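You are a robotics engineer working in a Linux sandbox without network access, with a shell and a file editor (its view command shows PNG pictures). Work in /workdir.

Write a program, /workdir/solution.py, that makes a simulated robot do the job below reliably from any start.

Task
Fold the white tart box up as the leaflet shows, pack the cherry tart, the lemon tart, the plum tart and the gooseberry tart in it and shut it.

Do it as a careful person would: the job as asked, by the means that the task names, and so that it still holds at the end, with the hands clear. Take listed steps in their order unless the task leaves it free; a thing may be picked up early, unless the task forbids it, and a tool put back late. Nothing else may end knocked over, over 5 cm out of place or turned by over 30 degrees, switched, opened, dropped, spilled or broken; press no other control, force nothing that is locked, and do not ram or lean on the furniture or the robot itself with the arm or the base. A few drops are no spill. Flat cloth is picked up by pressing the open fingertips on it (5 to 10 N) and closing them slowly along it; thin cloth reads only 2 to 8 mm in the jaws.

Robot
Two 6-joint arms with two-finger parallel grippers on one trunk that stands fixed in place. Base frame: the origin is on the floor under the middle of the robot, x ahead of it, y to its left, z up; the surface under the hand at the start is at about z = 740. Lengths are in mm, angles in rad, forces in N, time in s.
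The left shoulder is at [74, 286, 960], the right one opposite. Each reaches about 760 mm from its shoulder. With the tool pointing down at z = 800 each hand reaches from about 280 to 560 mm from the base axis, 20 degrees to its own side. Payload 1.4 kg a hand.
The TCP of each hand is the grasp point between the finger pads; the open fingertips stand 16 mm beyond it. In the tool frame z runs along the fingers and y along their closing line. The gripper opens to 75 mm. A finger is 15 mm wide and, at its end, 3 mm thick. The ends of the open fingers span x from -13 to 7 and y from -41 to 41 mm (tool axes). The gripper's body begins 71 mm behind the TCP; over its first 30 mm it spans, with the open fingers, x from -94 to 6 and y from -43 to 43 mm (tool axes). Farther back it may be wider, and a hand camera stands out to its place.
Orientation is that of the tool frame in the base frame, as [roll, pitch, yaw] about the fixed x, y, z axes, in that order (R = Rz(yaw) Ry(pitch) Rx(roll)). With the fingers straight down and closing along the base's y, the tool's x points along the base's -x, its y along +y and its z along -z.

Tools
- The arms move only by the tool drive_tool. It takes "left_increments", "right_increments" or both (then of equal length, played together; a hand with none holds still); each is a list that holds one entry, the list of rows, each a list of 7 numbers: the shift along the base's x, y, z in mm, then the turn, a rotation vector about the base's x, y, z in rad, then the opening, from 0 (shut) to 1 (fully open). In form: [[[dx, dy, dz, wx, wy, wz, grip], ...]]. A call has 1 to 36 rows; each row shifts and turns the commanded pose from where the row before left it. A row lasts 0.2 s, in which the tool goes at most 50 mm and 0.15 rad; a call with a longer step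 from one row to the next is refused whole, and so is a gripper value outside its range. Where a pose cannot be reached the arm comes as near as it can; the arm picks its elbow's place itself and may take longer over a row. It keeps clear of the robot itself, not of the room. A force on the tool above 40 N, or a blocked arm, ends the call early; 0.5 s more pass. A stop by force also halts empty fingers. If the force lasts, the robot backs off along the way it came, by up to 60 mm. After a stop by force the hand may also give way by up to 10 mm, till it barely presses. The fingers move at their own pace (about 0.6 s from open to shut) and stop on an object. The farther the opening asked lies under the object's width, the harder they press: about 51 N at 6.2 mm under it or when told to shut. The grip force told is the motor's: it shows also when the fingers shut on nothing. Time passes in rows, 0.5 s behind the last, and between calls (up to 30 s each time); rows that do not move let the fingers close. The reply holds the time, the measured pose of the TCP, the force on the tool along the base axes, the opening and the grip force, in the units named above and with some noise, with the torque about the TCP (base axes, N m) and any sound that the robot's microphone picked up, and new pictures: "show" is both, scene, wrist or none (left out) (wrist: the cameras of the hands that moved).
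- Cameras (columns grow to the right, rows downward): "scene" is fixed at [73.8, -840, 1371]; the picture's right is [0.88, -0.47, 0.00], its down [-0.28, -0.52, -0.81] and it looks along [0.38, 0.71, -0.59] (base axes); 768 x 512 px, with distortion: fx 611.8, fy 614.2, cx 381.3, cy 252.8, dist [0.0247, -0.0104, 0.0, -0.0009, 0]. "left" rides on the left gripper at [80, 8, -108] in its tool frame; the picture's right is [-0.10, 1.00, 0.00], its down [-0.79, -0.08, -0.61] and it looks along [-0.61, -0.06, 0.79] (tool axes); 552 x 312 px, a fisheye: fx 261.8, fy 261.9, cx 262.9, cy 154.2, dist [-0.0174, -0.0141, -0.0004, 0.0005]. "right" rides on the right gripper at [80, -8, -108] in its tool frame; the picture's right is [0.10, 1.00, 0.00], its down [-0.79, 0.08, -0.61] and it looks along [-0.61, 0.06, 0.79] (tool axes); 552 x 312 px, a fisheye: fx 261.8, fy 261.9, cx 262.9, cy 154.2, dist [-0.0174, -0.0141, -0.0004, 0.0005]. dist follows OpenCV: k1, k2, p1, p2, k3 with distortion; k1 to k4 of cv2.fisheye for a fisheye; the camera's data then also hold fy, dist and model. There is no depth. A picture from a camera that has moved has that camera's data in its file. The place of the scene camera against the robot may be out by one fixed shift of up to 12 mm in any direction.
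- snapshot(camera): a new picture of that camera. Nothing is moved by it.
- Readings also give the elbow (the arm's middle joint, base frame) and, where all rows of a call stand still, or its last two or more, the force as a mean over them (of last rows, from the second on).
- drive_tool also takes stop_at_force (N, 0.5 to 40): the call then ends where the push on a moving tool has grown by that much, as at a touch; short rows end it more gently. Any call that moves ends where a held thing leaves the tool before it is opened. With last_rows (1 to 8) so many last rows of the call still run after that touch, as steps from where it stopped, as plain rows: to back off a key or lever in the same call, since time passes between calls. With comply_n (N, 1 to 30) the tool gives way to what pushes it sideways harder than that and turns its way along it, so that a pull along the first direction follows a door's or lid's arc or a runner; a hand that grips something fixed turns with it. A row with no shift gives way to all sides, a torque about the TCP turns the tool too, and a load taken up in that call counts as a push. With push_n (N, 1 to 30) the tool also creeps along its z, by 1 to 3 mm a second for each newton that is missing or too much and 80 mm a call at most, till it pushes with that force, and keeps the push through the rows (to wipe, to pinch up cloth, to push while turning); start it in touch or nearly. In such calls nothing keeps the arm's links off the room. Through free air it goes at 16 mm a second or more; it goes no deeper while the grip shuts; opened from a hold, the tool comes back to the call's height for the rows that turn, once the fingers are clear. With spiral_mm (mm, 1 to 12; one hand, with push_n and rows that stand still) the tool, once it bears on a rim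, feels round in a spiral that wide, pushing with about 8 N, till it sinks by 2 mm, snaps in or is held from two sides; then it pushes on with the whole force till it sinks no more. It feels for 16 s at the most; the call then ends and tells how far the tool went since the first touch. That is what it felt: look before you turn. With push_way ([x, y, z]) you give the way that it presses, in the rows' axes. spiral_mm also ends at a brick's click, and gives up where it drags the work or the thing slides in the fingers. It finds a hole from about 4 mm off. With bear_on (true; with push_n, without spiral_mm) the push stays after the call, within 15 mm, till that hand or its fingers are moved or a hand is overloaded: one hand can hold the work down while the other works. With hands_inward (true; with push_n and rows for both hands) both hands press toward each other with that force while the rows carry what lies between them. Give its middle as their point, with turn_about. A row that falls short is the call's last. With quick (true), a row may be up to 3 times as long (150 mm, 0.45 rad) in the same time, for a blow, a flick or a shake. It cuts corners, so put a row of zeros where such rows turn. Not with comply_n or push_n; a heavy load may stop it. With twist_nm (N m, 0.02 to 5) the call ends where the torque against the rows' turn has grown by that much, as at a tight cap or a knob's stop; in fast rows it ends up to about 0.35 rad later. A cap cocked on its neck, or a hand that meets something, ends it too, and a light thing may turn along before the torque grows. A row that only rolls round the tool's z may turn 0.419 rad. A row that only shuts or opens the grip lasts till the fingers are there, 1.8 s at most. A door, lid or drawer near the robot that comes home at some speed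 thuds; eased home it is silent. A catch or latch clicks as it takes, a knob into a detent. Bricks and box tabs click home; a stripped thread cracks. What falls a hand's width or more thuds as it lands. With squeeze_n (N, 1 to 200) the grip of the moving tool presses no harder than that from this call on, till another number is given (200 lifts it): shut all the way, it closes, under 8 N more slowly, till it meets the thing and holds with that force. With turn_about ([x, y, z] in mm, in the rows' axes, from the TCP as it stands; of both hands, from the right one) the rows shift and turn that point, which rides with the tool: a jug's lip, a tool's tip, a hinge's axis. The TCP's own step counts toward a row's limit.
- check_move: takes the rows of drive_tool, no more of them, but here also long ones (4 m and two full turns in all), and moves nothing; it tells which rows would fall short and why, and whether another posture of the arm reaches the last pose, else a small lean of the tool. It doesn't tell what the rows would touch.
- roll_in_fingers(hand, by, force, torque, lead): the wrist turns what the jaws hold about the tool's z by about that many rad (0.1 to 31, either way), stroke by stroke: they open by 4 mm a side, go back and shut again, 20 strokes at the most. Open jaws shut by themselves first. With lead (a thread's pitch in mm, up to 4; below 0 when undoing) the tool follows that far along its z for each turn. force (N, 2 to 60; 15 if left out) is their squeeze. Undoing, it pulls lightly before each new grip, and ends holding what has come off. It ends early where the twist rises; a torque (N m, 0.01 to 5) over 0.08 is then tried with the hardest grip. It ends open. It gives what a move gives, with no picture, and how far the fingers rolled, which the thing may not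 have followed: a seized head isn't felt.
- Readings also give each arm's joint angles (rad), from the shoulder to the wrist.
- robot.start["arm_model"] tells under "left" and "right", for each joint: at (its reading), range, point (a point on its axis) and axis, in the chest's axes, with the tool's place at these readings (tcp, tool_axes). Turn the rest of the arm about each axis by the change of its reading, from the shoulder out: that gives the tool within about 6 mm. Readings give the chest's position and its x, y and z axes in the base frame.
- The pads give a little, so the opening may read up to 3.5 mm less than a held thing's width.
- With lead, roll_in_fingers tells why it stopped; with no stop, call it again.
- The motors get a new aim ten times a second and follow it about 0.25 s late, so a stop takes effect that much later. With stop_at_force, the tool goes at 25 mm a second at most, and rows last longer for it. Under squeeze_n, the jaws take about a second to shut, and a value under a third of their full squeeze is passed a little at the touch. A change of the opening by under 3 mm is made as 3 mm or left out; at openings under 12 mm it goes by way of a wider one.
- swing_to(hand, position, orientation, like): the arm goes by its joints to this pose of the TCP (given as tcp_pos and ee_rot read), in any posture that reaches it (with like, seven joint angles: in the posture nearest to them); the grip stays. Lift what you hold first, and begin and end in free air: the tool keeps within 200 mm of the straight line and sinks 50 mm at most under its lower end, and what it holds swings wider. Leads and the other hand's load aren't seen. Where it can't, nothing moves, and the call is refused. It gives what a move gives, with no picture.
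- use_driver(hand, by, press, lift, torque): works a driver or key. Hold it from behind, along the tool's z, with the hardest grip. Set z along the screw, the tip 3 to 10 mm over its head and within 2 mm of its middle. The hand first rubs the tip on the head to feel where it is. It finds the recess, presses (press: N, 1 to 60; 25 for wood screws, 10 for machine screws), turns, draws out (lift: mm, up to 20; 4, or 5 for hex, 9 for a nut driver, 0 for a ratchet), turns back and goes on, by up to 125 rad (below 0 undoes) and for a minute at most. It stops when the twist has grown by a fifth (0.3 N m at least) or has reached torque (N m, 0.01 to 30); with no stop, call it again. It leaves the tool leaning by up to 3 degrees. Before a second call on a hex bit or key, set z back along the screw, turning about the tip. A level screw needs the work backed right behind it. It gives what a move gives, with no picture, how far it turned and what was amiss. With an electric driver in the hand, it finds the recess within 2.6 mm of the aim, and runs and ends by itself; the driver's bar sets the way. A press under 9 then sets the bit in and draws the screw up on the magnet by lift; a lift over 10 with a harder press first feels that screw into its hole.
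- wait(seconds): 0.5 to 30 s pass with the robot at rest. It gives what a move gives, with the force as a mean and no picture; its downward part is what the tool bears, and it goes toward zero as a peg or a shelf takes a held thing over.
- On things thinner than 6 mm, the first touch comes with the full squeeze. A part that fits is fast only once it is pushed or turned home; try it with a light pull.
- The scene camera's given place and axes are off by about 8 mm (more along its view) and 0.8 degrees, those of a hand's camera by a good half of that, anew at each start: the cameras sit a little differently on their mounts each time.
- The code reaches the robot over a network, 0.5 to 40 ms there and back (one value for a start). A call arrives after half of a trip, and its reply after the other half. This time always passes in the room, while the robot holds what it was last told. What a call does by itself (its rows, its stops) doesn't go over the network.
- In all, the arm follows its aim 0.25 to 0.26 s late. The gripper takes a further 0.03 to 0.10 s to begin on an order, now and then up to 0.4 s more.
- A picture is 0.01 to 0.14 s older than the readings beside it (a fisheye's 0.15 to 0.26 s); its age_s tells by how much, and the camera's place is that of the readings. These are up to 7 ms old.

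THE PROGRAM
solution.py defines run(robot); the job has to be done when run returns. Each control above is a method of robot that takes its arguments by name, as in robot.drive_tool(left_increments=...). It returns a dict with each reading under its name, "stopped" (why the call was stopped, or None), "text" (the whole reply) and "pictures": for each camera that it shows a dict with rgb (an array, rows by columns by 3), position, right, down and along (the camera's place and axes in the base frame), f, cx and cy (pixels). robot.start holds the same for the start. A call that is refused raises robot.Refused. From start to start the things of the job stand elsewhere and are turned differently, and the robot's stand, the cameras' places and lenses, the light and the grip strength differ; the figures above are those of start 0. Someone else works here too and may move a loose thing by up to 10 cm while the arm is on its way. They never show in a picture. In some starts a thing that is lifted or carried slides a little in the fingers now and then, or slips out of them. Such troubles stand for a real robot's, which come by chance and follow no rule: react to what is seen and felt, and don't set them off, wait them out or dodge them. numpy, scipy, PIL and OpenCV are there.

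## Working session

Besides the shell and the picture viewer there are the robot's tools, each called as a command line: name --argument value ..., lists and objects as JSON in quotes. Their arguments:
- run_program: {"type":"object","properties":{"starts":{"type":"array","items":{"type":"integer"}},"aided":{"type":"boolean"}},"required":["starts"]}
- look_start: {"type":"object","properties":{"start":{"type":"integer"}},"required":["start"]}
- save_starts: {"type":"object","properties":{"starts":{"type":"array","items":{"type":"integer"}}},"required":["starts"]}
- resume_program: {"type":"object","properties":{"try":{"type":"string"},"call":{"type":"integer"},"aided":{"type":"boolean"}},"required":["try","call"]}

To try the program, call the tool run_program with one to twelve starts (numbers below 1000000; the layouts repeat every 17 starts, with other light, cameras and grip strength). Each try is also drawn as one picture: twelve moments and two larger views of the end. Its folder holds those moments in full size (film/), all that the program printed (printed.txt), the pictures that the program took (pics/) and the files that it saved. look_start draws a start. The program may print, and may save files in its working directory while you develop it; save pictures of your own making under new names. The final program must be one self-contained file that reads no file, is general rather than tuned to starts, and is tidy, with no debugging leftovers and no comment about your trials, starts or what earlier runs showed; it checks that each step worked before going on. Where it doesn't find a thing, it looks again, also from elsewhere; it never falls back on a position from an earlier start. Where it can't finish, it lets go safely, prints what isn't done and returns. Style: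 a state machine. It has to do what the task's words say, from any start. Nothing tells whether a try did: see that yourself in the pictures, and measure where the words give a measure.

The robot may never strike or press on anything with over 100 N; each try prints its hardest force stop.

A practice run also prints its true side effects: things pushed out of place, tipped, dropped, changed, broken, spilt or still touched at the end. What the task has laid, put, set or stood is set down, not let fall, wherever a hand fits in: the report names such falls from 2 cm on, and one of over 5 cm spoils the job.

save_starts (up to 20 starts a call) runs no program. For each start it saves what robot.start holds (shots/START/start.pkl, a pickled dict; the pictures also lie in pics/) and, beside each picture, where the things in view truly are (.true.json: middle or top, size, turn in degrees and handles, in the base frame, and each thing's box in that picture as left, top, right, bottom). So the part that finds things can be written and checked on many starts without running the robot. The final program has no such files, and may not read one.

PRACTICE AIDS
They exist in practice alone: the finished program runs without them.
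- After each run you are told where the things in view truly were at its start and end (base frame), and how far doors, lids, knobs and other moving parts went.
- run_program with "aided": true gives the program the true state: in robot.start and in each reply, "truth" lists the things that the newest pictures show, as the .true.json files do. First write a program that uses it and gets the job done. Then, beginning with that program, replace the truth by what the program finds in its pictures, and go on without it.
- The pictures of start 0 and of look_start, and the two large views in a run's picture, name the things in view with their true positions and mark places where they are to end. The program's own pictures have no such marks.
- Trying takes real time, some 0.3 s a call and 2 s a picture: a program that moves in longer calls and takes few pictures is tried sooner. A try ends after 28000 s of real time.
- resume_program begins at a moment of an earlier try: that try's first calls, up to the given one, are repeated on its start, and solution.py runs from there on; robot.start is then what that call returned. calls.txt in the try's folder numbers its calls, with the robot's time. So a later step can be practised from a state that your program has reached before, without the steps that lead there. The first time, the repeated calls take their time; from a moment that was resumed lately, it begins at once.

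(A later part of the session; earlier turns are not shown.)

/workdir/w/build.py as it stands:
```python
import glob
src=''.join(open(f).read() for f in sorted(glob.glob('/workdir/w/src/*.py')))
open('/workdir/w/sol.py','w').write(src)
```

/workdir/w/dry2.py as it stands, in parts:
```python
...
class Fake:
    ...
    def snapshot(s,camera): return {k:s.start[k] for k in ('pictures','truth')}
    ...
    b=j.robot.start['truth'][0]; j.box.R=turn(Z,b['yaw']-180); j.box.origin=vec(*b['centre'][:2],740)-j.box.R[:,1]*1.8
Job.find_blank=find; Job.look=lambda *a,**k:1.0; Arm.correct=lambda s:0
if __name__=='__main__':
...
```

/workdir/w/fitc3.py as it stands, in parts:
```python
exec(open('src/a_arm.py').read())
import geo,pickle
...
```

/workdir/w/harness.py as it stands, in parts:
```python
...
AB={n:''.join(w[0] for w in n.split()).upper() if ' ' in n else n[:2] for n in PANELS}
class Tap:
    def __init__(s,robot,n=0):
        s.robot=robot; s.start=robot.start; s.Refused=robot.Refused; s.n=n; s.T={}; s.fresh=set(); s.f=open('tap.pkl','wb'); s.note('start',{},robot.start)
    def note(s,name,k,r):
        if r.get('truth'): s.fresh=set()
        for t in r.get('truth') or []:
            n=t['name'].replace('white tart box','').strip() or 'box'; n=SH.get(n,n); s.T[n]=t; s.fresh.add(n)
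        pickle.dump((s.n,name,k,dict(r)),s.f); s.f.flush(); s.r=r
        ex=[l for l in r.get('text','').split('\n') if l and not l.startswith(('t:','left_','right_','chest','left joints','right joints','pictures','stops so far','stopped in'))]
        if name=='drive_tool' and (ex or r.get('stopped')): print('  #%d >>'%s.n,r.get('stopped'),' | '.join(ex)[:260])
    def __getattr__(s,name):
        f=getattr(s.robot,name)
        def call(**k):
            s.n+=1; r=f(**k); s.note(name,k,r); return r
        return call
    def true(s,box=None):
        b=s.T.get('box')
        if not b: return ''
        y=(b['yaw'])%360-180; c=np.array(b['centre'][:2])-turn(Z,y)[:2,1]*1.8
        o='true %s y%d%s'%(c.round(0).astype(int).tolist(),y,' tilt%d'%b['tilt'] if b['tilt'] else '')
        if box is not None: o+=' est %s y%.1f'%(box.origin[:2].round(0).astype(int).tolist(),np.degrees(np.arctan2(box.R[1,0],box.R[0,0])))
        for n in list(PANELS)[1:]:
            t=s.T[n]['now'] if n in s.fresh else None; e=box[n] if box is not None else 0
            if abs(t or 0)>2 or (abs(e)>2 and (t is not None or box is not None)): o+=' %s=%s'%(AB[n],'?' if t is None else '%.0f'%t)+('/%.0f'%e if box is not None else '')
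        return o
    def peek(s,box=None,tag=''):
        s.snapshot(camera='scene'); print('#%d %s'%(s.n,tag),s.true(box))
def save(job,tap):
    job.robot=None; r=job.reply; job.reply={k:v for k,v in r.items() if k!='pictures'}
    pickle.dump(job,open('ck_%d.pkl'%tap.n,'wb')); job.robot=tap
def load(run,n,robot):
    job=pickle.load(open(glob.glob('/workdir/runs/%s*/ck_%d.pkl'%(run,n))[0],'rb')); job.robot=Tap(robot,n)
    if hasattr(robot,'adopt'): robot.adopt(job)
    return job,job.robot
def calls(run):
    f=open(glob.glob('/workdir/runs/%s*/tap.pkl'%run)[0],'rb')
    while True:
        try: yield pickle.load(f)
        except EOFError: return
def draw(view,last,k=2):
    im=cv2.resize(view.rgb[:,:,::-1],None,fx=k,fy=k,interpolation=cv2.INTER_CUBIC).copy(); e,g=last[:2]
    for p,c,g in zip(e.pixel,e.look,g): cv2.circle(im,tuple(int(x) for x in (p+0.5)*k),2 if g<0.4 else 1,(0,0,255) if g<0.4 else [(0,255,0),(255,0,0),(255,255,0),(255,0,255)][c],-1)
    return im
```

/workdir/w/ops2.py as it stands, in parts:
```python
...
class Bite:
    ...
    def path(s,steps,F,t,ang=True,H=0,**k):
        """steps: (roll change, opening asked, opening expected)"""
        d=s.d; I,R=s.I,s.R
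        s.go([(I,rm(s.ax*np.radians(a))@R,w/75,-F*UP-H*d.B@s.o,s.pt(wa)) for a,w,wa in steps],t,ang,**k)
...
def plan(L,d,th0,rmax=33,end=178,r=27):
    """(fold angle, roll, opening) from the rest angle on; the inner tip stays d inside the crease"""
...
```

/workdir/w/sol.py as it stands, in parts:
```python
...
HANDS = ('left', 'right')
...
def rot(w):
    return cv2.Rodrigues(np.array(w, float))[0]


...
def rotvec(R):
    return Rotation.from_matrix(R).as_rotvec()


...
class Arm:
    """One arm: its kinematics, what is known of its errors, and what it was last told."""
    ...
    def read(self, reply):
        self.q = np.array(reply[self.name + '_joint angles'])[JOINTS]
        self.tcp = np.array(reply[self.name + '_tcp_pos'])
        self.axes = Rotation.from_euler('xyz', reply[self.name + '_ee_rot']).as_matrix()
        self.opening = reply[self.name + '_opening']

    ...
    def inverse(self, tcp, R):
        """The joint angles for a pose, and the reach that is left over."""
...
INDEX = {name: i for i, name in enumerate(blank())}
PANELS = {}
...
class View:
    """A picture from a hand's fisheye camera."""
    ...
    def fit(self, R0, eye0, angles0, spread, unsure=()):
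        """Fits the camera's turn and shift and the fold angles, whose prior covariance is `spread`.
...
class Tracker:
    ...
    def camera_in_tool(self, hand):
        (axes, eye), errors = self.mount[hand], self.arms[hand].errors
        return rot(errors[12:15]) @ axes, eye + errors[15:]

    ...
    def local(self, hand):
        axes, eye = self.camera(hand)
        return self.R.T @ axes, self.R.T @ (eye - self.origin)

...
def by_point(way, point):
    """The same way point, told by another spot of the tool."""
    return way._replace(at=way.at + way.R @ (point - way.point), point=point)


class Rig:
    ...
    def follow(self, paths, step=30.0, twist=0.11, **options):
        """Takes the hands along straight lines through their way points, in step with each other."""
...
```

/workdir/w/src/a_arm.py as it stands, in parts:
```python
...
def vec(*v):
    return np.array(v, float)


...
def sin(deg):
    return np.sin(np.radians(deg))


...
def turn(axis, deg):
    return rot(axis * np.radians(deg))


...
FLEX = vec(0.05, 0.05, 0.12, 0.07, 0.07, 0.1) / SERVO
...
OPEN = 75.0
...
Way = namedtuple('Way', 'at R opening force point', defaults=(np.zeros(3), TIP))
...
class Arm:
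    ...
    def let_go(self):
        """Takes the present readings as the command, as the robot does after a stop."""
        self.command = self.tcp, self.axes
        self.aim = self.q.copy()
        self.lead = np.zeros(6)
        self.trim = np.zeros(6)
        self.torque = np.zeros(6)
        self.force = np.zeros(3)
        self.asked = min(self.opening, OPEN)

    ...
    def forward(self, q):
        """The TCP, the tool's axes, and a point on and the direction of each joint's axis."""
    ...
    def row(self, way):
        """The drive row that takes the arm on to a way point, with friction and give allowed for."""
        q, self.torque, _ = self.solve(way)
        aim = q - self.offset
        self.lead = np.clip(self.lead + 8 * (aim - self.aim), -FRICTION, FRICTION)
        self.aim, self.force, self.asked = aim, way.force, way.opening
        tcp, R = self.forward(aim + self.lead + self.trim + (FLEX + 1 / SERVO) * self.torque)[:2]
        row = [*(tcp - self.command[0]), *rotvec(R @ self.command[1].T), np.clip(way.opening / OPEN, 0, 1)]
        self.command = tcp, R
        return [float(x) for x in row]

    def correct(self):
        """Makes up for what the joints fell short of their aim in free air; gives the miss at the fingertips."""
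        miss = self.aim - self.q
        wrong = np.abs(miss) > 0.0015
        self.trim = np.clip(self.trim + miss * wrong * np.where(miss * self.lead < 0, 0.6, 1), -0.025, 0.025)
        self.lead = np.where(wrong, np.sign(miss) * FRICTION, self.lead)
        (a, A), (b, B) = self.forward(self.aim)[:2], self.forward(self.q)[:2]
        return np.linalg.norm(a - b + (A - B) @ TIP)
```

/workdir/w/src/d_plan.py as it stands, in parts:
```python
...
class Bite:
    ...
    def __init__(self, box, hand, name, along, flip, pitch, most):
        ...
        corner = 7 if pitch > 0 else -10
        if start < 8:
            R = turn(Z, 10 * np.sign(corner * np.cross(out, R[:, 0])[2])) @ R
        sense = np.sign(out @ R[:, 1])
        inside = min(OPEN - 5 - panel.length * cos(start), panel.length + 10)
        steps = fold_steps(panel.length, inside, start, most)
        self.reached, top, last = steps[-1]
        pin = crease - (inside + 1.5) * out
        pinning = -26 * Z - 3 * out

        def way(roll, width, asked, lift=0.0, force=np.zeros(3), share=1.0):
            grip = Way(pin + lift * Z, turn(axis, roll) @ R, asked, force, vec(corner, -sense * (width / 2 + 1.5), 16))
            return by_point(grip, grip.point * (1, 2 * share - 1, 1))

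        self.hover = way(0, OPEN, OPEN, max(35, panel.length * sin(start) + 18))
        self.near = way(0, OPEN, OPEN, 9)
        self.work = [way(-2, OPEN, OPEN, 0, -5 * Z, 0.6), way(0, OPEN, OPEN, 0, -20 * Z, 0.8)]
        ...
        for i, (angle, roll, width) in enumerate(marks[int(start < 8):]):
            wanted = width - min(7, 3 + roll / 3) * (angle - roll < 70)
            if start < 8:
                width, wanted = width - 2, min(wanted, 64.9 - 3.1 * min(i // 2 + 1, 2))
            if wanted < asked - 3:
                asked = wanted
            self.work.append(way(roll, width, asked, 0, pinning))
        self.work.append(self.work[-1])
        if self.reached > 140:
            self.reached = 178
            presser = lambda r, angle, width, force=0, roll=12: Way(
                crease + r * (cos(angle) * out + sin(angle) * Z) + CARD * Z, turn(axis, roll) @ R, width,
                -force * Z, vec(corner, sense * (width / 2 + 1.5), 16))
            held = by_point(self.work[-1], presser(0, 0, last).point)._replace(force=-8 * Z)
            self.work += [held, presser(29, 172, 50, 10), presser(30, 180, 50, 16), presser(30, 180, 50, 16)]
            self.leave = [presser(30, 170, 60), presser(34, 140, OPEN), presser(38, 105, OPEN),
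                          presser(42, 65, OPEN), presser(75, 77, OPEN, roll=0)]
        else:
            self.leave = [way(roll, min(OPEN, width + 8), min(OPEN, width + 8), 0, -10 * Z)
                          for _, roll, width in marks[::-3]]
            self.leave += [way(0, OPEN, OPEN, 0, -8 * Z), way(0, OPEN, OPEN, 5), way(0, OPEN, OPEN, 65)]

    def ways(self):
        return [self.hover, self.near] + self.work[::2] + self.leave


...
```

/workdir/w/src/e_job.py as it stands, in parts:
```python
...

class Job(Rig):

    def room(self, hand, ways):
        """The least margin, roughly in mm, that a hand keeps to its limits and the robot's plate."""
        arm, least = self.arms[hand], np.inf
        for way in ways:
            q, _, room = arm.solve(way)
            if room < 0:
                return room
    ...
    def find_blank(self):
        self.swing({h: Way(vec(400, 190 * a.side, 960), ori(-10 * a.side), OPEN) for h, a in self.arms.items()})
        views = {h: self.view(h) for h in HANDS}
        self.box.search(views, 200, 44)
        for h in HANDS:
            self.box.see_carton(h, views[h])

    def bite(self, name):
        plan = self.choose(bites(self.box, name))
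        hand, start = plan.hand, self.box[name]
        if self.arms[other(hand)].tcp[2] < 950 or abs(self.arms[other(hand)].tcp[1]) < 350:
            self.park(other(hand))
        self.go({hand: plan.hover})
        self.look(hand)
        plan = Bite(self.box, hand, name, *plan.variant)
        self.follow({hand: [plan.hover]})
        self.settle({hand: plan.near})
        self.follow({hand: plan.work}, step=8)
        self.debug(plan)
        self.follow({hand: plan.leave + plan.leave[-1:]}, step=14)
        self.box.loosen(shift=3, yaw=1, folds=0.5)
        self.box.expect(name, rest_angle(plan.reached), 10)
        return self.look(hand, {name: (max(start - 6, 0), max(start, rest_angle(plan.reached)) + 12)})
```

View /workdir/runs/044_start14/film.png

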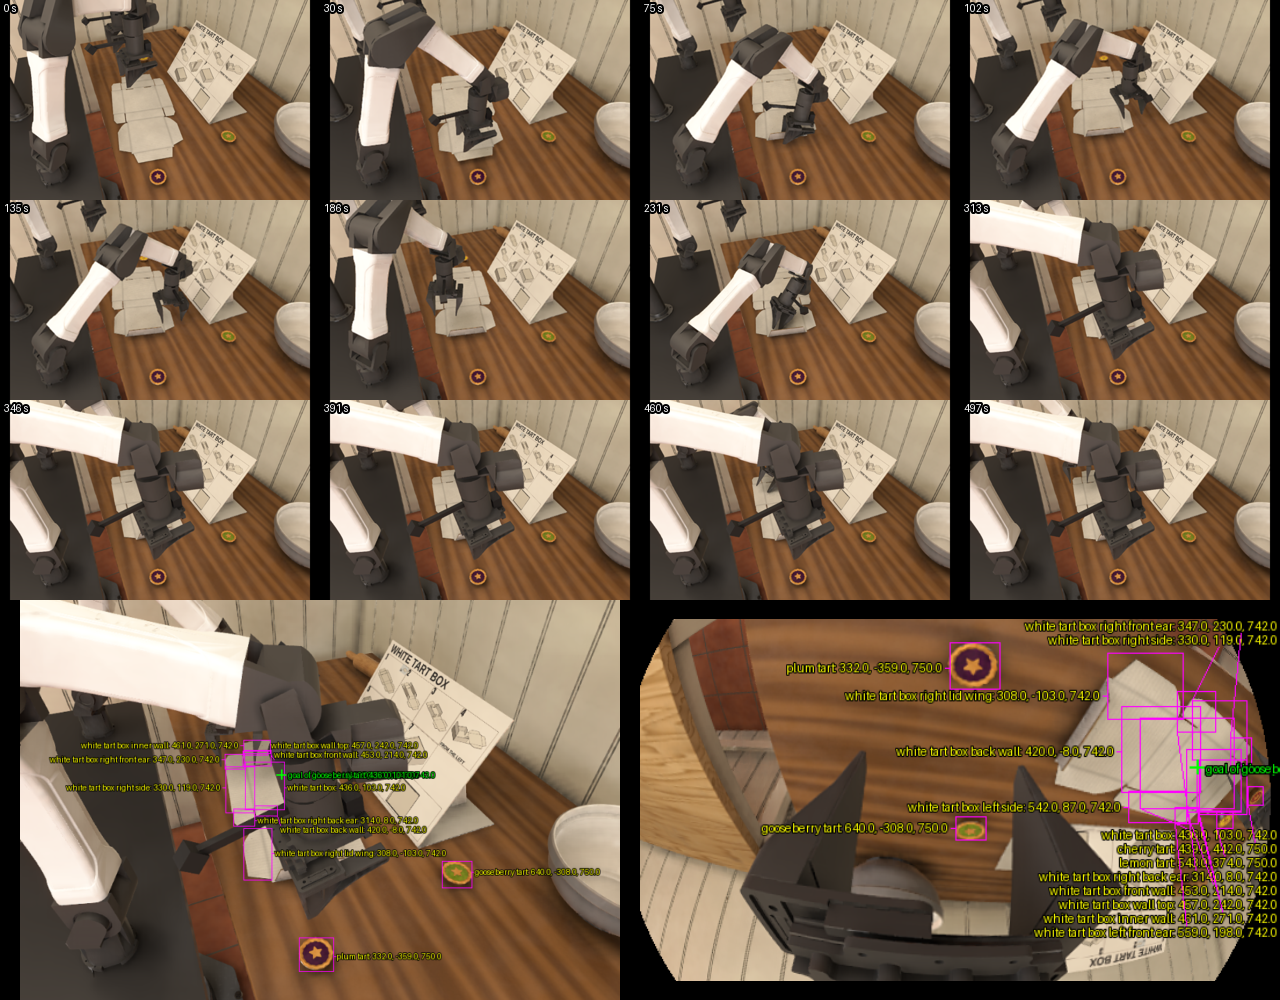

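```bash
cd /workdir/w; cat > t9.py <<'E'
from harness import *
cmd={}
for n,name,k,r in calls(sys.argv[1]):
    if name=='start':
        A={h:Arm(h,r) for h in HANDS}; cmd={h:A[h].command for h in HANDS}
    if name!='drive_tool': continue
    for h in HANDS:
        A[h].read(r)
        if h+'_increments' not in k: continue
        rows=k[h+'_increments'][0]; m=len(rows)
        if r['stopped']: m=int(r['stopped'].split('row ')[1].split()[0])
        for x in rows[:m]: cmd[h]=cmd[h][0]+x[:3],rot(x[3:6])@cmd[h][1]
        d=cmd[h][0]-A[h].tcp; a=np.linalg.norm(rotvec(cmd[h][1]@A[h].axes.T))
        if r['stopped'] or np.linalg.norm(d)>25: print(n,h,m,len(rows),'dev',d,'%.0f %.2f'%(np.linalg.norm(d),a),'dq',(A[h].inverse(*cmd[h])[0]-A[h].q).round(2).tolist(),(r['stopped'] or '')[28:55])
        if r['stopped']: cmd[h]=A[h].tcp,A[h].axes
E
python t9.py 044 | head -40
```

```text
16 right 27 27 dev [ 48.1  59.4 -77.4] 109 0.40 dq [0.02, 0.08, -0.01, -0.41, -0.15, 0.09] 
27 right 22 22 dev [ 64.5  57.2 -93.8] 127 0.45 dq [0.02, 0.08, -0.01, -0.49, -0.11, 0.08] 
38 right 30 36 dev [  69.2   66.8 -113.6] 149 0.52 dq [0.02, 0.09, -0.0, -0.57, -0.13, 0.08] d): the arm was blocked (ha
40 right 15 15 dev [-12.3 -10.8  23.8] 29 0.08 dq [0.0, -0.04, -0.03, 0.13, 0.04, -0.04] 
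49 right 36 36 dev [ 10.   23.4 -20.3] 33 0.09 dq [0.03, 0.04, -0.01, -0.1, -0.05, 0.0] 
50 right 4 4 dev [ 21.5  31.7 -44.1] 58 0.14 dq [0.04, 0.08, -0.01, -0.21, -0.05, 0.02] 
52 right 17 17 dev [-13.8  -9.7  22.8] 28 0.09 dq [0.01, -0.03, -0.02, 0.12, 0.04, -0.04] 
54 right 2 2 dev [-8.7 -9.  24.5] 28 0.08 dq [0.01, -0.03, -0.05, 0.13, 0.05, -0.04] 
63 right 27 27 dev [-116.4  -37.3  -69.7] 141 0.38 dq [0.04, 0.06, 0.2, 0.09, -0.18, 0.06] 
65 right 25 25 dev [-7.7 -7.7 28.6] 31 0.10 dq [0.02, -0.15, 0.17, -0.08, 0.06, -0.02] 
74 right 22 22 dev [-113.5  -38.2  -62.6] 135 0.37 dq [0.04, 0.06, 0.19, 0.11, -0.16, 0.06] 
76 right 26 26 dev [-6.9 -7.6 27.4] 29 0.09 dq [0.01, -0.14, 0.15, -0.07, 0.06, -0.02] 
85 right 22 22 dev [-112.7  -38.5  -62.8] 135 0.37 dq [0.04, 0.06, 0.19, 0.1, -0.16, 0.06] 
87 right 26 26 dev [-7.7 -8.5 28.4] 31 0.09 dq [0.02, -0.15, 0.16, -0.07, 0.06, -0.02] 
96 right 22 22 dev [-113.5  -39.6  -62.5] 135 0.37 dq [0.04, 0.06, 0.19, 0.1, -0.15, 0.06] 
98 right 26 26 dev [-7.2 -9.6 27.1] 30 0.10 dq [0.01, -0.15, 0.16, -0.07, 0.06, -0.03] 
107 right 23 23 dev [-112.7  -40.4  -61.4] 135 0.36 dq [0.04, 0.06, 0.19, 0.1, -0.14, 0.05] 
109 right 25 25 dev [ -5.4 -11.   30.2] 33 0.10 dq [0.01, -0.15, 0.15, -0.06, 0.07, -0.03] 
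118 right 27 27 dev [-115.4  -36.9  -69. ] 139 0.37 dq [0.04, 0.06, 0.21, 0.08, -0.18, 0.06] 
120 right 25 25 dev [-7.4 -7.9 29.3] 31 0.10 dq [0.01, -0.16, 0.17, -0.08, 0.06, -0.03] 
122 right 2 2 dev [-7.4 -7.4 28.8] 31 0.10 dq [0.01, -0.15, 0.15, -0.07, 0.06, -0.03] 
123 right 14 14 dev [-11.6  -9.3  22.3] 27 0.09 dq [0.05, -0.1, 0.05, 0.04, 0.08, 0.01] 
129 right 1 1 dev [-16.3 -16.9  14. ] 27 0.10 dq [0.04, -0.08, 0.08, 0.03, 0.08, 0.0] 
130 right 1 1 dev [-18.7 -19.   14.6] 30 0.10 dq [0.04, -0.08, 0.08, 0.04, 0.08, -0.0] 
131 right 27 27 dev [ 50.6   5.9 -83.4] 98 0.44 dq [0.01, -0.04, 0.23, -0.56, 0.11, -0.11] 
133 right 25 25 dev [-8.2 -8.  23.7] 26 0.09 dq [0.04, -0.1, 0.04, 0.04, 0.08, 0.0] 
142 right 27 27 dev [ 86.1   6.8 -91.8] 126 0.62 dq [-0.0, -0.07, 0.25, -0.72, 0.16, -0.13] d): the arm was blocked (ha
153 right 25 36 dev [  77.3   29.2 -103.9] 133 0.40 dq [-0.02, 0.13, -0.05, -0.47, 0.03, -0.07] d): the arm was blocked (ha
166 right 27 27 dev [ 77.9   1.3 -78.5] 111 0.38 dq [-0.02, 0.1, -0.02, -0.4, 0.12, -0.09] 
177 right 22 22 dev [ 70.   11.4 -71.8] 101 0.35 dq [-0.01, 0.1, -0.02, -0.37, 0.08, -0.09] 
188 right 23 23 dev [ 68.9  11.4 -71.2] 100 0.34 dq [-0.01, 0.09, -0.02, -0.37, 0.08, -0.09] 
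204 left 25 25 dev [-191.7   75.1 -124.8] 241 0.79 dq [0.02, 0.14, 0.11, 0.52, 0.08, -0.1] ): the arm was blocked (han
206 left 23 23 dev [13.6 -5.9 27. ] 31 0.10 dq [0.0, -0.08, 0.06, -0.07, -0.01, 0.02] 
217 left 22 22 dev [-176.8   91.8 -131.9] 239 0.71 dq [0.02, 0.14, 0.18, 0.37, 0.17, -0.09] ): the arm was blocked (han
223 left 1 1 dev [11.3 -6.5 22.1] 26 0.10 dq [0.0, -0.09, 0.1, -0.11, -0.01, 0.02] 
228 left 21 21 dev [-183.1   90.8 -129.1] 242 0.69 dq [0.03, 0.13, 0.23, 0.31, 0.18, -0.11] ): the arm was blocked (han
230 left 24 24 dev [12.  -6.3 25.2] 29 0.10 dq [0.0, -0.1, 0.1, -0.11, -0.01, 0.02] 
239 left 13 25 dev [ -98.5   69.7 -113.8] 166 0.45 dq [0.02, 0.12, 0.22, 0.02, 0.26, 0.05] ): the arm was blocked (han
241 left 26 26 dev [12.1 -5.2 23.3] 27 0.07 dq [-0.0, -0.03, -0.02, -0.01, -0.02, -0.0] 
250 left 21 21 dev [-176.2   91.6 -137.1] 241 0.76 dq [0.01, 0.16, 0.12, 0.48, 0.13, -0.14] ): the arm was blocked (han
```

```bash
cd /workdir/w; cat > t10.py <<'E'
from harness import *
run=sys.argv[1]; C={n:r for n,name,k,r in calls(run) if name=='snapshot' and k['camera']!='scene'}; ims=[]
for n in map(int,sys.argv[2:]):
    j=pickle.load(open(glob.glob('/workdir/runs/%s*/ck_%d.pkl'%(run,n))[0],'rb')); h,p=next(iter(C[n]['pictures'].items())); ims.append(draw(View(p),j.box.last))
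    print(n,{int(k):round(float(v)) for k,v in j.box.scores.items()},j.box.last[2])
cv2.imwrite('m.png',np.vstack(ims))
E
python t10.py 044 19 30
```

```text
19 {0: 115, 3: 116, 6: 117, 9: 118, 12: 119, 15: 120, 18: 120, 21: 118, 24: 113, 27: 108, 30: 103, 33: 99, 36: 97, 39: 97, 42: 96} [ 0.  -0.  -0.   0.   0.4 -0.6  0.  -0.   0.1  0.1 -0.1 -0.2 -0.7  0.2  0.1  0.4  0.1  0.   0.1 -0.   0.2]
30 {11: 91, 14: 91, 17: 92, 20: 92, 23: 94, 26: 97, 29: 100, 32: 105, 35: 111, 38: 114, 41: 112, 44: 105, 47: 99, 50: 96, 53: 95} [ 0.   0.  -0.   0.3 -4.9 -0.1  0.  -0.   0.1  0.1 -0.1 -0.1  0.4 -0.1  0.   0.3  0.   0.   0.1 -0.  -0. ]
```

View /workdir/w/m.png

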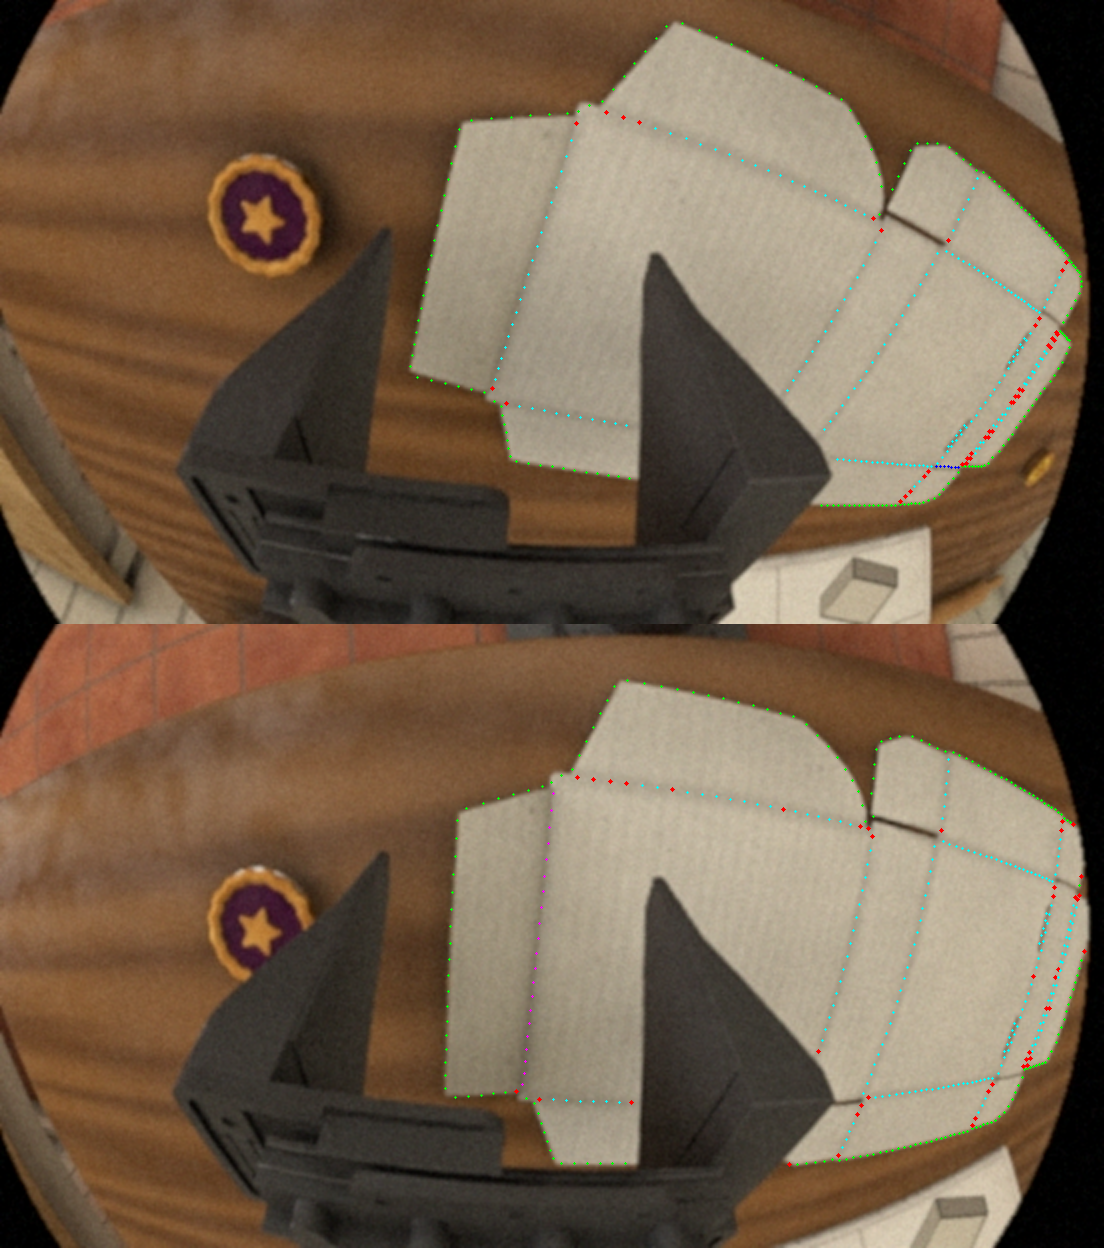

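```bash
cd /workdir/w; python - <<'E'
s=open('src/a_arm.py').read()
s=s.replace("        self.trim = np.zeros(6)\n","").replace("aim + self.lead + self.trim + (FLEX","aim + self.lead + (FLEX")
a=s.index("        self.trim = np.clip("); b=s.index("        self.lead = np.where(wrong")
s=s[:a]+'''        told = self.inverse(*self.command)[0] - miss * wrong * np.where(np.abs(miss - 0.003 * -np.sign(self.lead))
                                                                      < 0.004, 0.6, 1)
        self.command = self.forward(told)[:2]
'''+s[b:]
s=s.replace('''        told = self.inverse(*self.command)[0] - miss * wrong * np.where(np.abs(miss - 0.003 * -np.sign(self.lead))
                                                                      < 0.004, 0.6, 1)
        self.command = self.forward(told)[:2]
''','''        overshot = np.where(miss * self.lead < 0, 0.4 * miss.clip(-0.008, 0.008), 0)
        self.command = self.forward(self.aim + self.lead - (miss - overshot) * wrong)[:2]
''')
open('src/a_arm.py','w').write(s)
s=open('src/d_plan.py').read()
a=s.index("        pinning = -26"); b=s.index("        if self.reached > 140:")
s=s[:a]+'''        first = start < 8
        pinning = lambda roll: -np.interp(roll, (3, 20), (22 if first else 14, 13)) * Z - max(0, 3 - roll / 6) * out

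        def way(roll, width, asked, lift=0.0, force=np.zeros(3), share=1.0):
            grip = Way(pin + lift * Z, turn(axis, roll) @ R, asked, force, vec(corner, -sense * (width / 2 + 1.5), 16))
            return by_point(grip, grip.point * (1, 2 * share - 1, 1))

        self.hover = way(0, OPEN, OPEN, max(35, panel.length * sin(start) + 18))
        self.near = way(0, OPEN, OPEN, 9)
        self.land = [way(-2, OPEN, OPEN, 0, -5 * Z, 0.6), way(0, OPEN, OPEN, 0, pinning(0), 0.75)]
        asked, marks, self.work = OPEN, steps[:1], []
        for step in steps:
            if abs(step[1] - marks[-1][1]) > 3.5 or marks[-1][2] - step[2] > 3.5 or step is steps[-1]:
                marks.append(step)
        if first:
            self.work += [way(0, 69, 0, 0, pinning(0), 0.75)] * 6
        for angle, roll, width in marks:
            wanted = width - 4 * (angle - roll < 70)
            if wanted < asked - 3:
                asked = wanted
            self.work.append(way(roll, width, 0 if first else asked, 0, pinning(roll)))
        self.work.append(self.work[-1])
        self.pin, self.axis, self.out, self.crease, self.sense, self.corner = pin, axis, out, crease, sense, corner
'''+s[b:]
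s=s.replace("[self.hover, self.near] + self.work","[self.hover, self.near] + self.land + self.work")
s=s.replace("way(0, OPEN, OPEN, 5), way(0, OPEN, OPEN, 65)]","way(0, OPEN, OPEN, 5), way(0, OPEN, OPEN, 60)]\n            self.leave.append(self.leave[-1]._replace(at=pin + 75 * Z - 60 * out))")
open('src/d_plan.py','w').write(s)
s=open('src/e_job.py').read()
s=s.replace('''        self.follow({hand: plan.work}, step=8)
        self.debug(plan)
        self.follow({hand: plan.leave + plan.leave[-1:]}, step=14)
''','''        self.follow({hand: plan.land}, step=8)
        self.trace(plan, squeeze_n=SQUEEZE if start < 8 else 200)
        self.follow({hand: plan.leave + plan.leave[-1:]}, step=14, squeeze_n=200)
''')
s=s.replace("class Job(Rig):","SQUEEZE = 10\n\n\nclass Job(Rig):")
open('src/e_job.py','w').write(s)
s=open('harness.py').read()
s=s.replace("r.get('stopped'),' | '.join(ex)[:260])","r.get('stopped'),' | '.join(ex)[:260])\n        if s.strict and r.get('stopped'): s.peek(); raise SystemExit").replace("class Tap:\n","class Tap:\n    strict=True\n")
s+='''
def measure(j,h,name=None):
    """true tool pose in the carton's frame from one picture, without touching the tracker"""
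    v=View(j.robot.snapshot(camera=h)['pictures'][h]); R,e=j.box.local(h); ang=j.box.angles.copy()
    for n in PANELS:
        if n in j.robot.fresh: ang[INDEX[n]]=j.robot.T[n]['now']
    y,info,ed,m=v.fit(R,e,ang,np.diag(np.r_[[0.02]*3,[6]*3,[1]*15]**2)); A,c=j.box.camera_in_tool(h); Rt=rot(y[:3])@R@A.T
    return e+y[3:6]-Rt@c,Rt,y,m[ed.look==0].mean()
'''
open('harness.py','w').write(s)
E
cat > ../solution.py <<'E'
import sys; sys.path.insert(0,'/workdir/w')
from harness import *
def trace(s,p,**k):
    h=p.hand; a=s.arms[h]; B=s.box.R; print(p.name,h,p.variant,'plan %.0f'%p.reached)
    n=len(p.work); cuts=([6] if p.work[0].opening==0 else [])
    while (cuts[-1] if cuts else 0)<n: cuts.append((cuts[-1] if cuts else 0)+(3 if p.work[0].opening==0 else 5))
    for i,e in zip([0]+cuts,cuts):
        s.follow({h:p.work[i:e]},step=8,**k); t,R,y,q=measure(s,h); w=p.work[min(e,n)-1]
        pin=t+R@vec(p.corner,-p.sense*(a.opening/2+1.5),16)-B.T@(p.crease-s.box.origin); o=B.T@p.out
        print('   th %3.0f roll %.0f/%.0f w %.1f/%.0f g%2.0f in %.1f z %.1f slide %.0f'%(s.robot.T[p.name]['now'],np.degrees(np.arcsin(R[2,1]*p.sense)),np.degrees(np.arcsin(w.R[2,1]*p.sense)),a.opening,w.opening,s.reply[h+'_grip_force'],-pin@o,pin[2],y[3:6]@o))
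Job.trace=trace
def run(robot):
    tap=Tap(robot); j=Job(tap); j.find_blank()
    for name in ('flap','far side'):
        for k in range(5):
            q=j.bite(name); print('q %.2f'%q,'#%d'%tap.n,'rest %.0f/%.0f'%(tap.T.get(name,{'now':-99})['now'],j.box[name])); save(j,tap)
            if q<0.6: return
            if j.box[name]>82: break
        print(tap.true(j.box))
E
sed -i 's/^Job.find_blank=find;/import harness; harness.measure=lambda j,h:(np.zeros(3),np.eye(3),np.zeros(21),1)\nJob.find_blank=find;/' dry2.py; sed -i "s/s.robot.T\[p.name\]\['now'\]/s.robot.T.get(p.name,{'now':-99})['now']/" ../solution.py; timeout 500 python dry2.py 2>&1 | cut -c1-140 | grep -v '   th' | tail
```

```text
far side left (60, 0, 5, 40) plan 52
q 1.00 #44 rest -99/24
far side left (30, 0, -20, 40) plan 82
q 1.00 #54 rest -99/40
far side left (0, 180, 20, 40) plan 130
q 1.00 #65 rest -99/66
far side left (-60, 180, 20, 40) plan 178
q 1.00 #77 rest -99/93
true [415, 47] y-10 est [415, 47] y-10.0 fl=0/93 FS=?/93
14 dry done 77 calls 488 rows 1 s
```

run_program --starts '[14]' --aided true

```text
start 14: the program ran to its end; ended at 235 s after 200 calls; force stops 0; side effects: none; picture: runs/045_start14/film.png
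truly, at the start (base frame, mm): white tart box middle [415.0, 49.0, 741.0], turned 170.0 degrees; cherry tart middle [439.0, 442.0, 750.0], turned 147.0 degrees; white tart box inside top [414.0, 47.0, 743.0], turned 170.0 degrees; lemon tart middle [543.0, 374.0, 750.0], turned -117.0 degrees; plum tart middle [332.0, -359.0, 750.0], turned -134.0 degrees; gooseberry tart middle [640.0, -308.0, 750.0], turned 64.0 degrees; white tart box right front ear middle [330.0, 179.0, 741.0], turned to -0.0 degrees (shut 90.0, open 0.0); white tart box wall top middle [440.0, 187.0, 741.0], turned to -0.0 degrees (shut 90.0, open 0.0); white tart box front wall middle [435.0, 159.0, 741.0], turned to -0.0 degrees (shut 90.0, open 0.0); white tart box inner wall middle [445.0, 215.0, 741.0], turned to -0.0 degrees (shut 90.0, open 0.0); white tart box right lid wing middle [279.0, -153.0, 741.0], turned to 0.0 degrees (shut 90.0, open 0.0); white tart box right side middle [309.0, 68.0, 741.0], turned to -0.0 degrees (shut 90.0, open 0.0); white tart box right back ear middle [289.0, -42.0, 741.0], turned to 0.0 degrees (shut 90.0, open 0.0); white tart box lid middle [375.0, -167.0, 741.0], turned to 0.0 degrees (shut 90.0, open 0.0); white tart box back wall middle [394.0, -62.0, 741.0], turned to -0.0 degrees (shut 90.0, open 0.0); white tart box lid flap middle [356.0, -268.0, 741.0], turned to 0.0 degrees (shut 90.0, open 0.0)
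truly, at the end (base frame, mm): white tart box middle [422.0, 31.0, 742.0], turned 172.0 degrees; cherry tart middle [439.0, 442.0, 750.0], turned 147.0 degrees; white tart box inside top [422.0, 29.0, 743.0], turned 172.0 degrees; plum tart middle [332.0, -359.0, 750.0], turned -134.0 degrees; gooseberry tart middle [640.0, -308.0, 750.0], turned 64.0 degrees; white tart box left side middle [528.0, 15.0, 742.0], turned to 0.0 degrees (shut 90.0, open 0.0); white tart box left front ear middle [545.0, 126.0, 742.0], turned to 0.2 degrees (shut 90.0, open 0.0); white tart box front wall middle [439.0, 142.0, 742.0], turned to 0.0 degrees (shut 90.0, open 0.0); white tart box wall top middle [443.0, 170.0, 742.0], turned to 0.0 degrees (shut 90.0, open 0.0); white tart box inner wall middle [447.0, 198.0, 742.0], turned to 0.0 degrees (shut 90.0, open 0.0); white tart box left back ear middle [512.0, -96.0, 742.0], turned to 0.0 degrees (shut 90.0, open 0.0); white tart box right side middle [316.0, 46.0, 742.0], turned to 0.0 degrees (shut 90.0, open 0.0); white tart box right front ear middle [333.0, 158.0, 742.0], turned to 0.0 degrees (shut 90.0, open 0.0); white tart box back wall middle [406.0, -80.0, 741.0], turned to -0.0 degrees (shut 90.0, open 0.0); white tart box right back ear middle [300.0, -64.0, 742.0], turned to 0.1 degrees (shut 90.0, open 0.0); leaflet middle [713.0, -6.0, 873.0], turned -90.0 degrees
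truly, parts that move: white tart box right front ear turns from 90 (shut) to 0 (open) degrees: -0 at the start, -0 to -0 on the way, 0 at the end; white tart box wall top turns from 90 (shut) to 0 (open) degrees: -0 at the start, -0 to -0 on the way, 0 at the end; white tart box front wall turns from 90 (shut) to 0 (open) degrees: -0 at the start, -0 to -0 on the way, 0 at the end; white tart box inner wall turns from 90 (shut) to 0 (open) degrees: -0 at the start, -0 to -0 on the way, 0 at the end; white tart box right lid wing turns from 90 (shut) to 0 (open) degrees: 0 at the start, 0 to 0.1 on the way, 0.1 at the end; white tart box right side turns from 90 (shut) to 0 (open) degrees: -0 at the start, -0 to -0 on the way, 0 at the end; white tart box right back ear turns from 90 (shut) to 0 (open) degrees: 0 at the start, 0 to 0.1 on the way, 0.1 at the end; white tart box lid turns from 90 (shut) to 0 (open) degrees: 0 at the start, 0 to 0.1 on the way, 0 at the end
e -4
   th   3 roll 36/39 w 4.4/0 g 0 in 18.8 z 2.5 slide -5
   th   3 roll 36/39 w 0.0/0 g30 in 19.9 z 0.3 slide -8
q 0.95 #54 rest 3/5
flap right (-40, 0, -5, 40) plan 67
   th   2 roll -0/-0 w 71.2/0 g13 in 25.9 z -1.2 slide 2
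   th  15 roll 7/7 w 70.5/0 g 8 in 26.4 z -1.0 slide 3
   th   3 roll 18/18 w 51.7/0 g 0 in 24.0 z -1.1 slide 0
   th   3 roll 28/29 w 29.4/0 g 0 in 22.2 z 1.4 slide -3
   th   3 roll 36/38 w 5.7/0 g 0 in 20.2 z 3.1 slide -6
   th   3 roll 36/38 w 0.0/0 g15 in 21.3 z 1.3 slide -8
q 0.94 #78 rest 3/5
flap right (-40, 0, -5, 40) plan 67
   th   4 roll -1/-0 w 67.9/0 g14 in 26.7 z -1.5 slide 1
   th  15 roll 6/7 w 66.8/0 g 9 in 27.0 z -1.9 slide 2
   th   4 roll 18/18 w 51.7/0 g 0 in 24.7 z -2.1 slide -1
   th   4 roll 27/29 w 28.6/0 g 0 in 23.0 z -2.0 slide -4
   th   4 roll 36/38 w 6.5/0 g 0 in 19.9 z -0.1 slide -6
   th   4 roll 36/38 w 0.0/0 g 7 in 20.7 z -2.3 slide -8
q 0.93 #102 rest 4/4
flap right (-40, 0, -5, 40) plan 66
   th   5 roll -1/0 w 69.2/0 g 7 in 27.8 z -1.7 slide 1
   th  16 roll 7/7 w 66.3/0 g 9 in 26.4 z -2.0 slide 0
   th  11 roll 19/18 w 43.4/0 g 0 in 16.7 z -2.1 slide 0
   th  11 roll 28/29 w 23.4/0 g 0 in 15.5 z -0.5 slide -2
   th  11 roll 37/38 w 0.0/0 g41 in 12.8 z 0.7 slide -5
   th  11 roll 37/38 w 0.0/0 g42 in 13.9 z -0.7 slide -6
q 0.94 #126 rest 11/24
true [412, 28] y-8 est [403, 16] y-9.5 fl=11/24 NBE=0/3
far side left (60, 0, 5, 40) plan 52
   th   1 roll 0/-0 w 73.6/0 g11 in 23.5 z -5.5 slide 3
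   th   0 roll 7/9 w 51.2/0 g 0 in 20.9 z -5.5 slide 1
   th   0 roll 18/22 w 22.1/0 g 0 in 18.4 z -5.0 slide 0
   th   0 roll 30/36 w 0.8/0 g 0 in 17.1 z -4.9 slide -1
   th   0 roll 34/39 w 0.8/0 g 0 in 16.9 z -4.6 slide -1
q 0.95 #152 rest 0/-0
far side right (-60, 0, 5, 40) plan 52
   th   1 roll -0/-0 w 69.7/0 g11 in 19.6 z -0.1 slide -1
   th   0 roll 8/9 w 54.6/0 g 0 in 18.2 z 0.1 slide -1
   th   0 roll 19/22 w 35.4/0 g 0 in 17.3 z 0.2 slide -0
   th   0 roll 32/36 w 12.5/0 g 0 in 13.9 z 0.7 slide -3
   th   0 roll 35/39 w 0.5/0 g 0 in 13.0 z -0.2 slide -4
q 0.95 #177 rest 0/-1
far side left (60, 0, -5, 40) plan 52
   th   1 roll -1/-0 w 73.8/0 g13 in 25.0 z -3.5 slide 2
   th  14 roll 7/9 w 73.3/0 g10 in 24.5 z -3.5 slide 1
   th   0 roll 20/22 w 58.5/0 g 0 in 22.4 z -3.2 slide -0
   th   0 roll 33/36 w 34.3/0 g 0 in 19.9 z -3.0 slide -1
  #199 >> stopped in row 2 (left hand): the arm was blocked (hand on something outside); the commanded pose is now the measured one 
#200  true [422, 29] y-8 fl=11
```

```bash
cd /workdir/w; python t9.py 045 | tail -12; python - <<'E'
from harness import *
for n,name,k,r in calls('045'):
    if n in (195,197,199): print(n,[np.round(x,2).tolist() for x in k['left_increments'][0]],r['left_force'],r['left_tcp_pos'],r['left_joint angles'])
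E
```

```text
165 right 9 9 dev [-44.2 -16.7 -73.8] 88 0.18 dq [0.01, 0.13, 0.07, -0.02, -0.02, 0.01] 
166 right 6 6 dev [-46.7 -16.1 -73.8] 89 0.18 dq [0.02, 0.12, 0.07, -0.02, -0.02, 0.01] 
168 right 3 3 dev [-32.9 -20.5 -59.3] 71 0.14 dq [-0.0, 0.11, 0.05, -0.01, -0.01, 0.0] 
170 right 3 3 dev [-22.7 -18.6 -38.1] 48 0.10 dq [-0.01, 0.06, 0.04, 0.0, -0.02, 0.0] 
172 right 3 3 dev [-29.6 -24.  -37.2] 53 0.14 dq [-0.01, 0.05, 0.05, 0.05, -0.04, 0.01] 
174 right 2 2 dev [-29.3 -23.4 -34.7] 51 0.15 dq [-0.01, 0.04, 0.04, 0.07, -0.04, 0.01] 
190 left 9 9 dev [-62.6  38.9 -74.9] 105 0.28 dq [0.0, 0.12, 0.09, 0.05, 0.1, -0.01] 
191 left 6 6 dev [-65.7  39.4 -74.6] 107 0.29 dq [0.01, 0.13, 0.07, 0.07, 0.1, -0.0] 
193 left 3 3 dev [-56.9  36.1 -64.5] 93 0.26 dq [0.01, 0.1, 0.06, 0.08, 0.11, -0.01] 
195 left 3 3 dev [-45.5  28.  -49.2] 73 0.21 dq [0.01, 0.06, 0.05, 0.09, 0.07, -0.02] 
197 left 3 3 dev [-56.9  31.4 -55.6] 86 0.26 dq [0.0, 0.06, 0.05, 0.15, 0.04, -0.03] 
199 left 2 2 dev [-59.3  32.8 -57.6] 89 0.27 dq [0.0, 0.05, 0.05, 0.16, 0.04, -0.03] : the arm was blocked (hand
195 [[2.93, -3.37, 9.58, -0.03, -0.09, -0.0, 0.0], [5.8, -4.24, 9.99, -0.04, -0.1, -0.0, 0.0], [-4.49, -0.39, 2.79, -0.02, -0.07, -0.01, 0.0]] [0.5, 0.3, 13.7] [504.4, 71.5, 766.5] [0.389, 0.777, 0.0, 1.74, 0.253, 1.562, 1.909]
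197 [[-9.19, 2.32, -2.51, -0.0, -0.05, -0.02, 0.0], [-8.33, 2.12, -3.25, -0.0, -0.05, -0.01, 0.0], [-7.53, 1.87, -3.96, -0.01, -0.05, -0.01, 0.0]] [0.4, -1.3, 9.7] [490.8, 74.4, 763.1] [0.419, 0.703, 0.0, 2.039, -0.178, 1.635, 1.89]
199 [[-4.52, 1.08, -3.0, -0.0, -0.04, -0.01, 0.0], [-0.0, -0.0, 0.0, -0.0, -0.0, -0.0, 0.0]] [-0.9, 0.8, 0.4] [488.7, 74.1, 762.1] [0.428, 0.703, 0.0, 2.093, -0.278, 1.655, 1.887]
```

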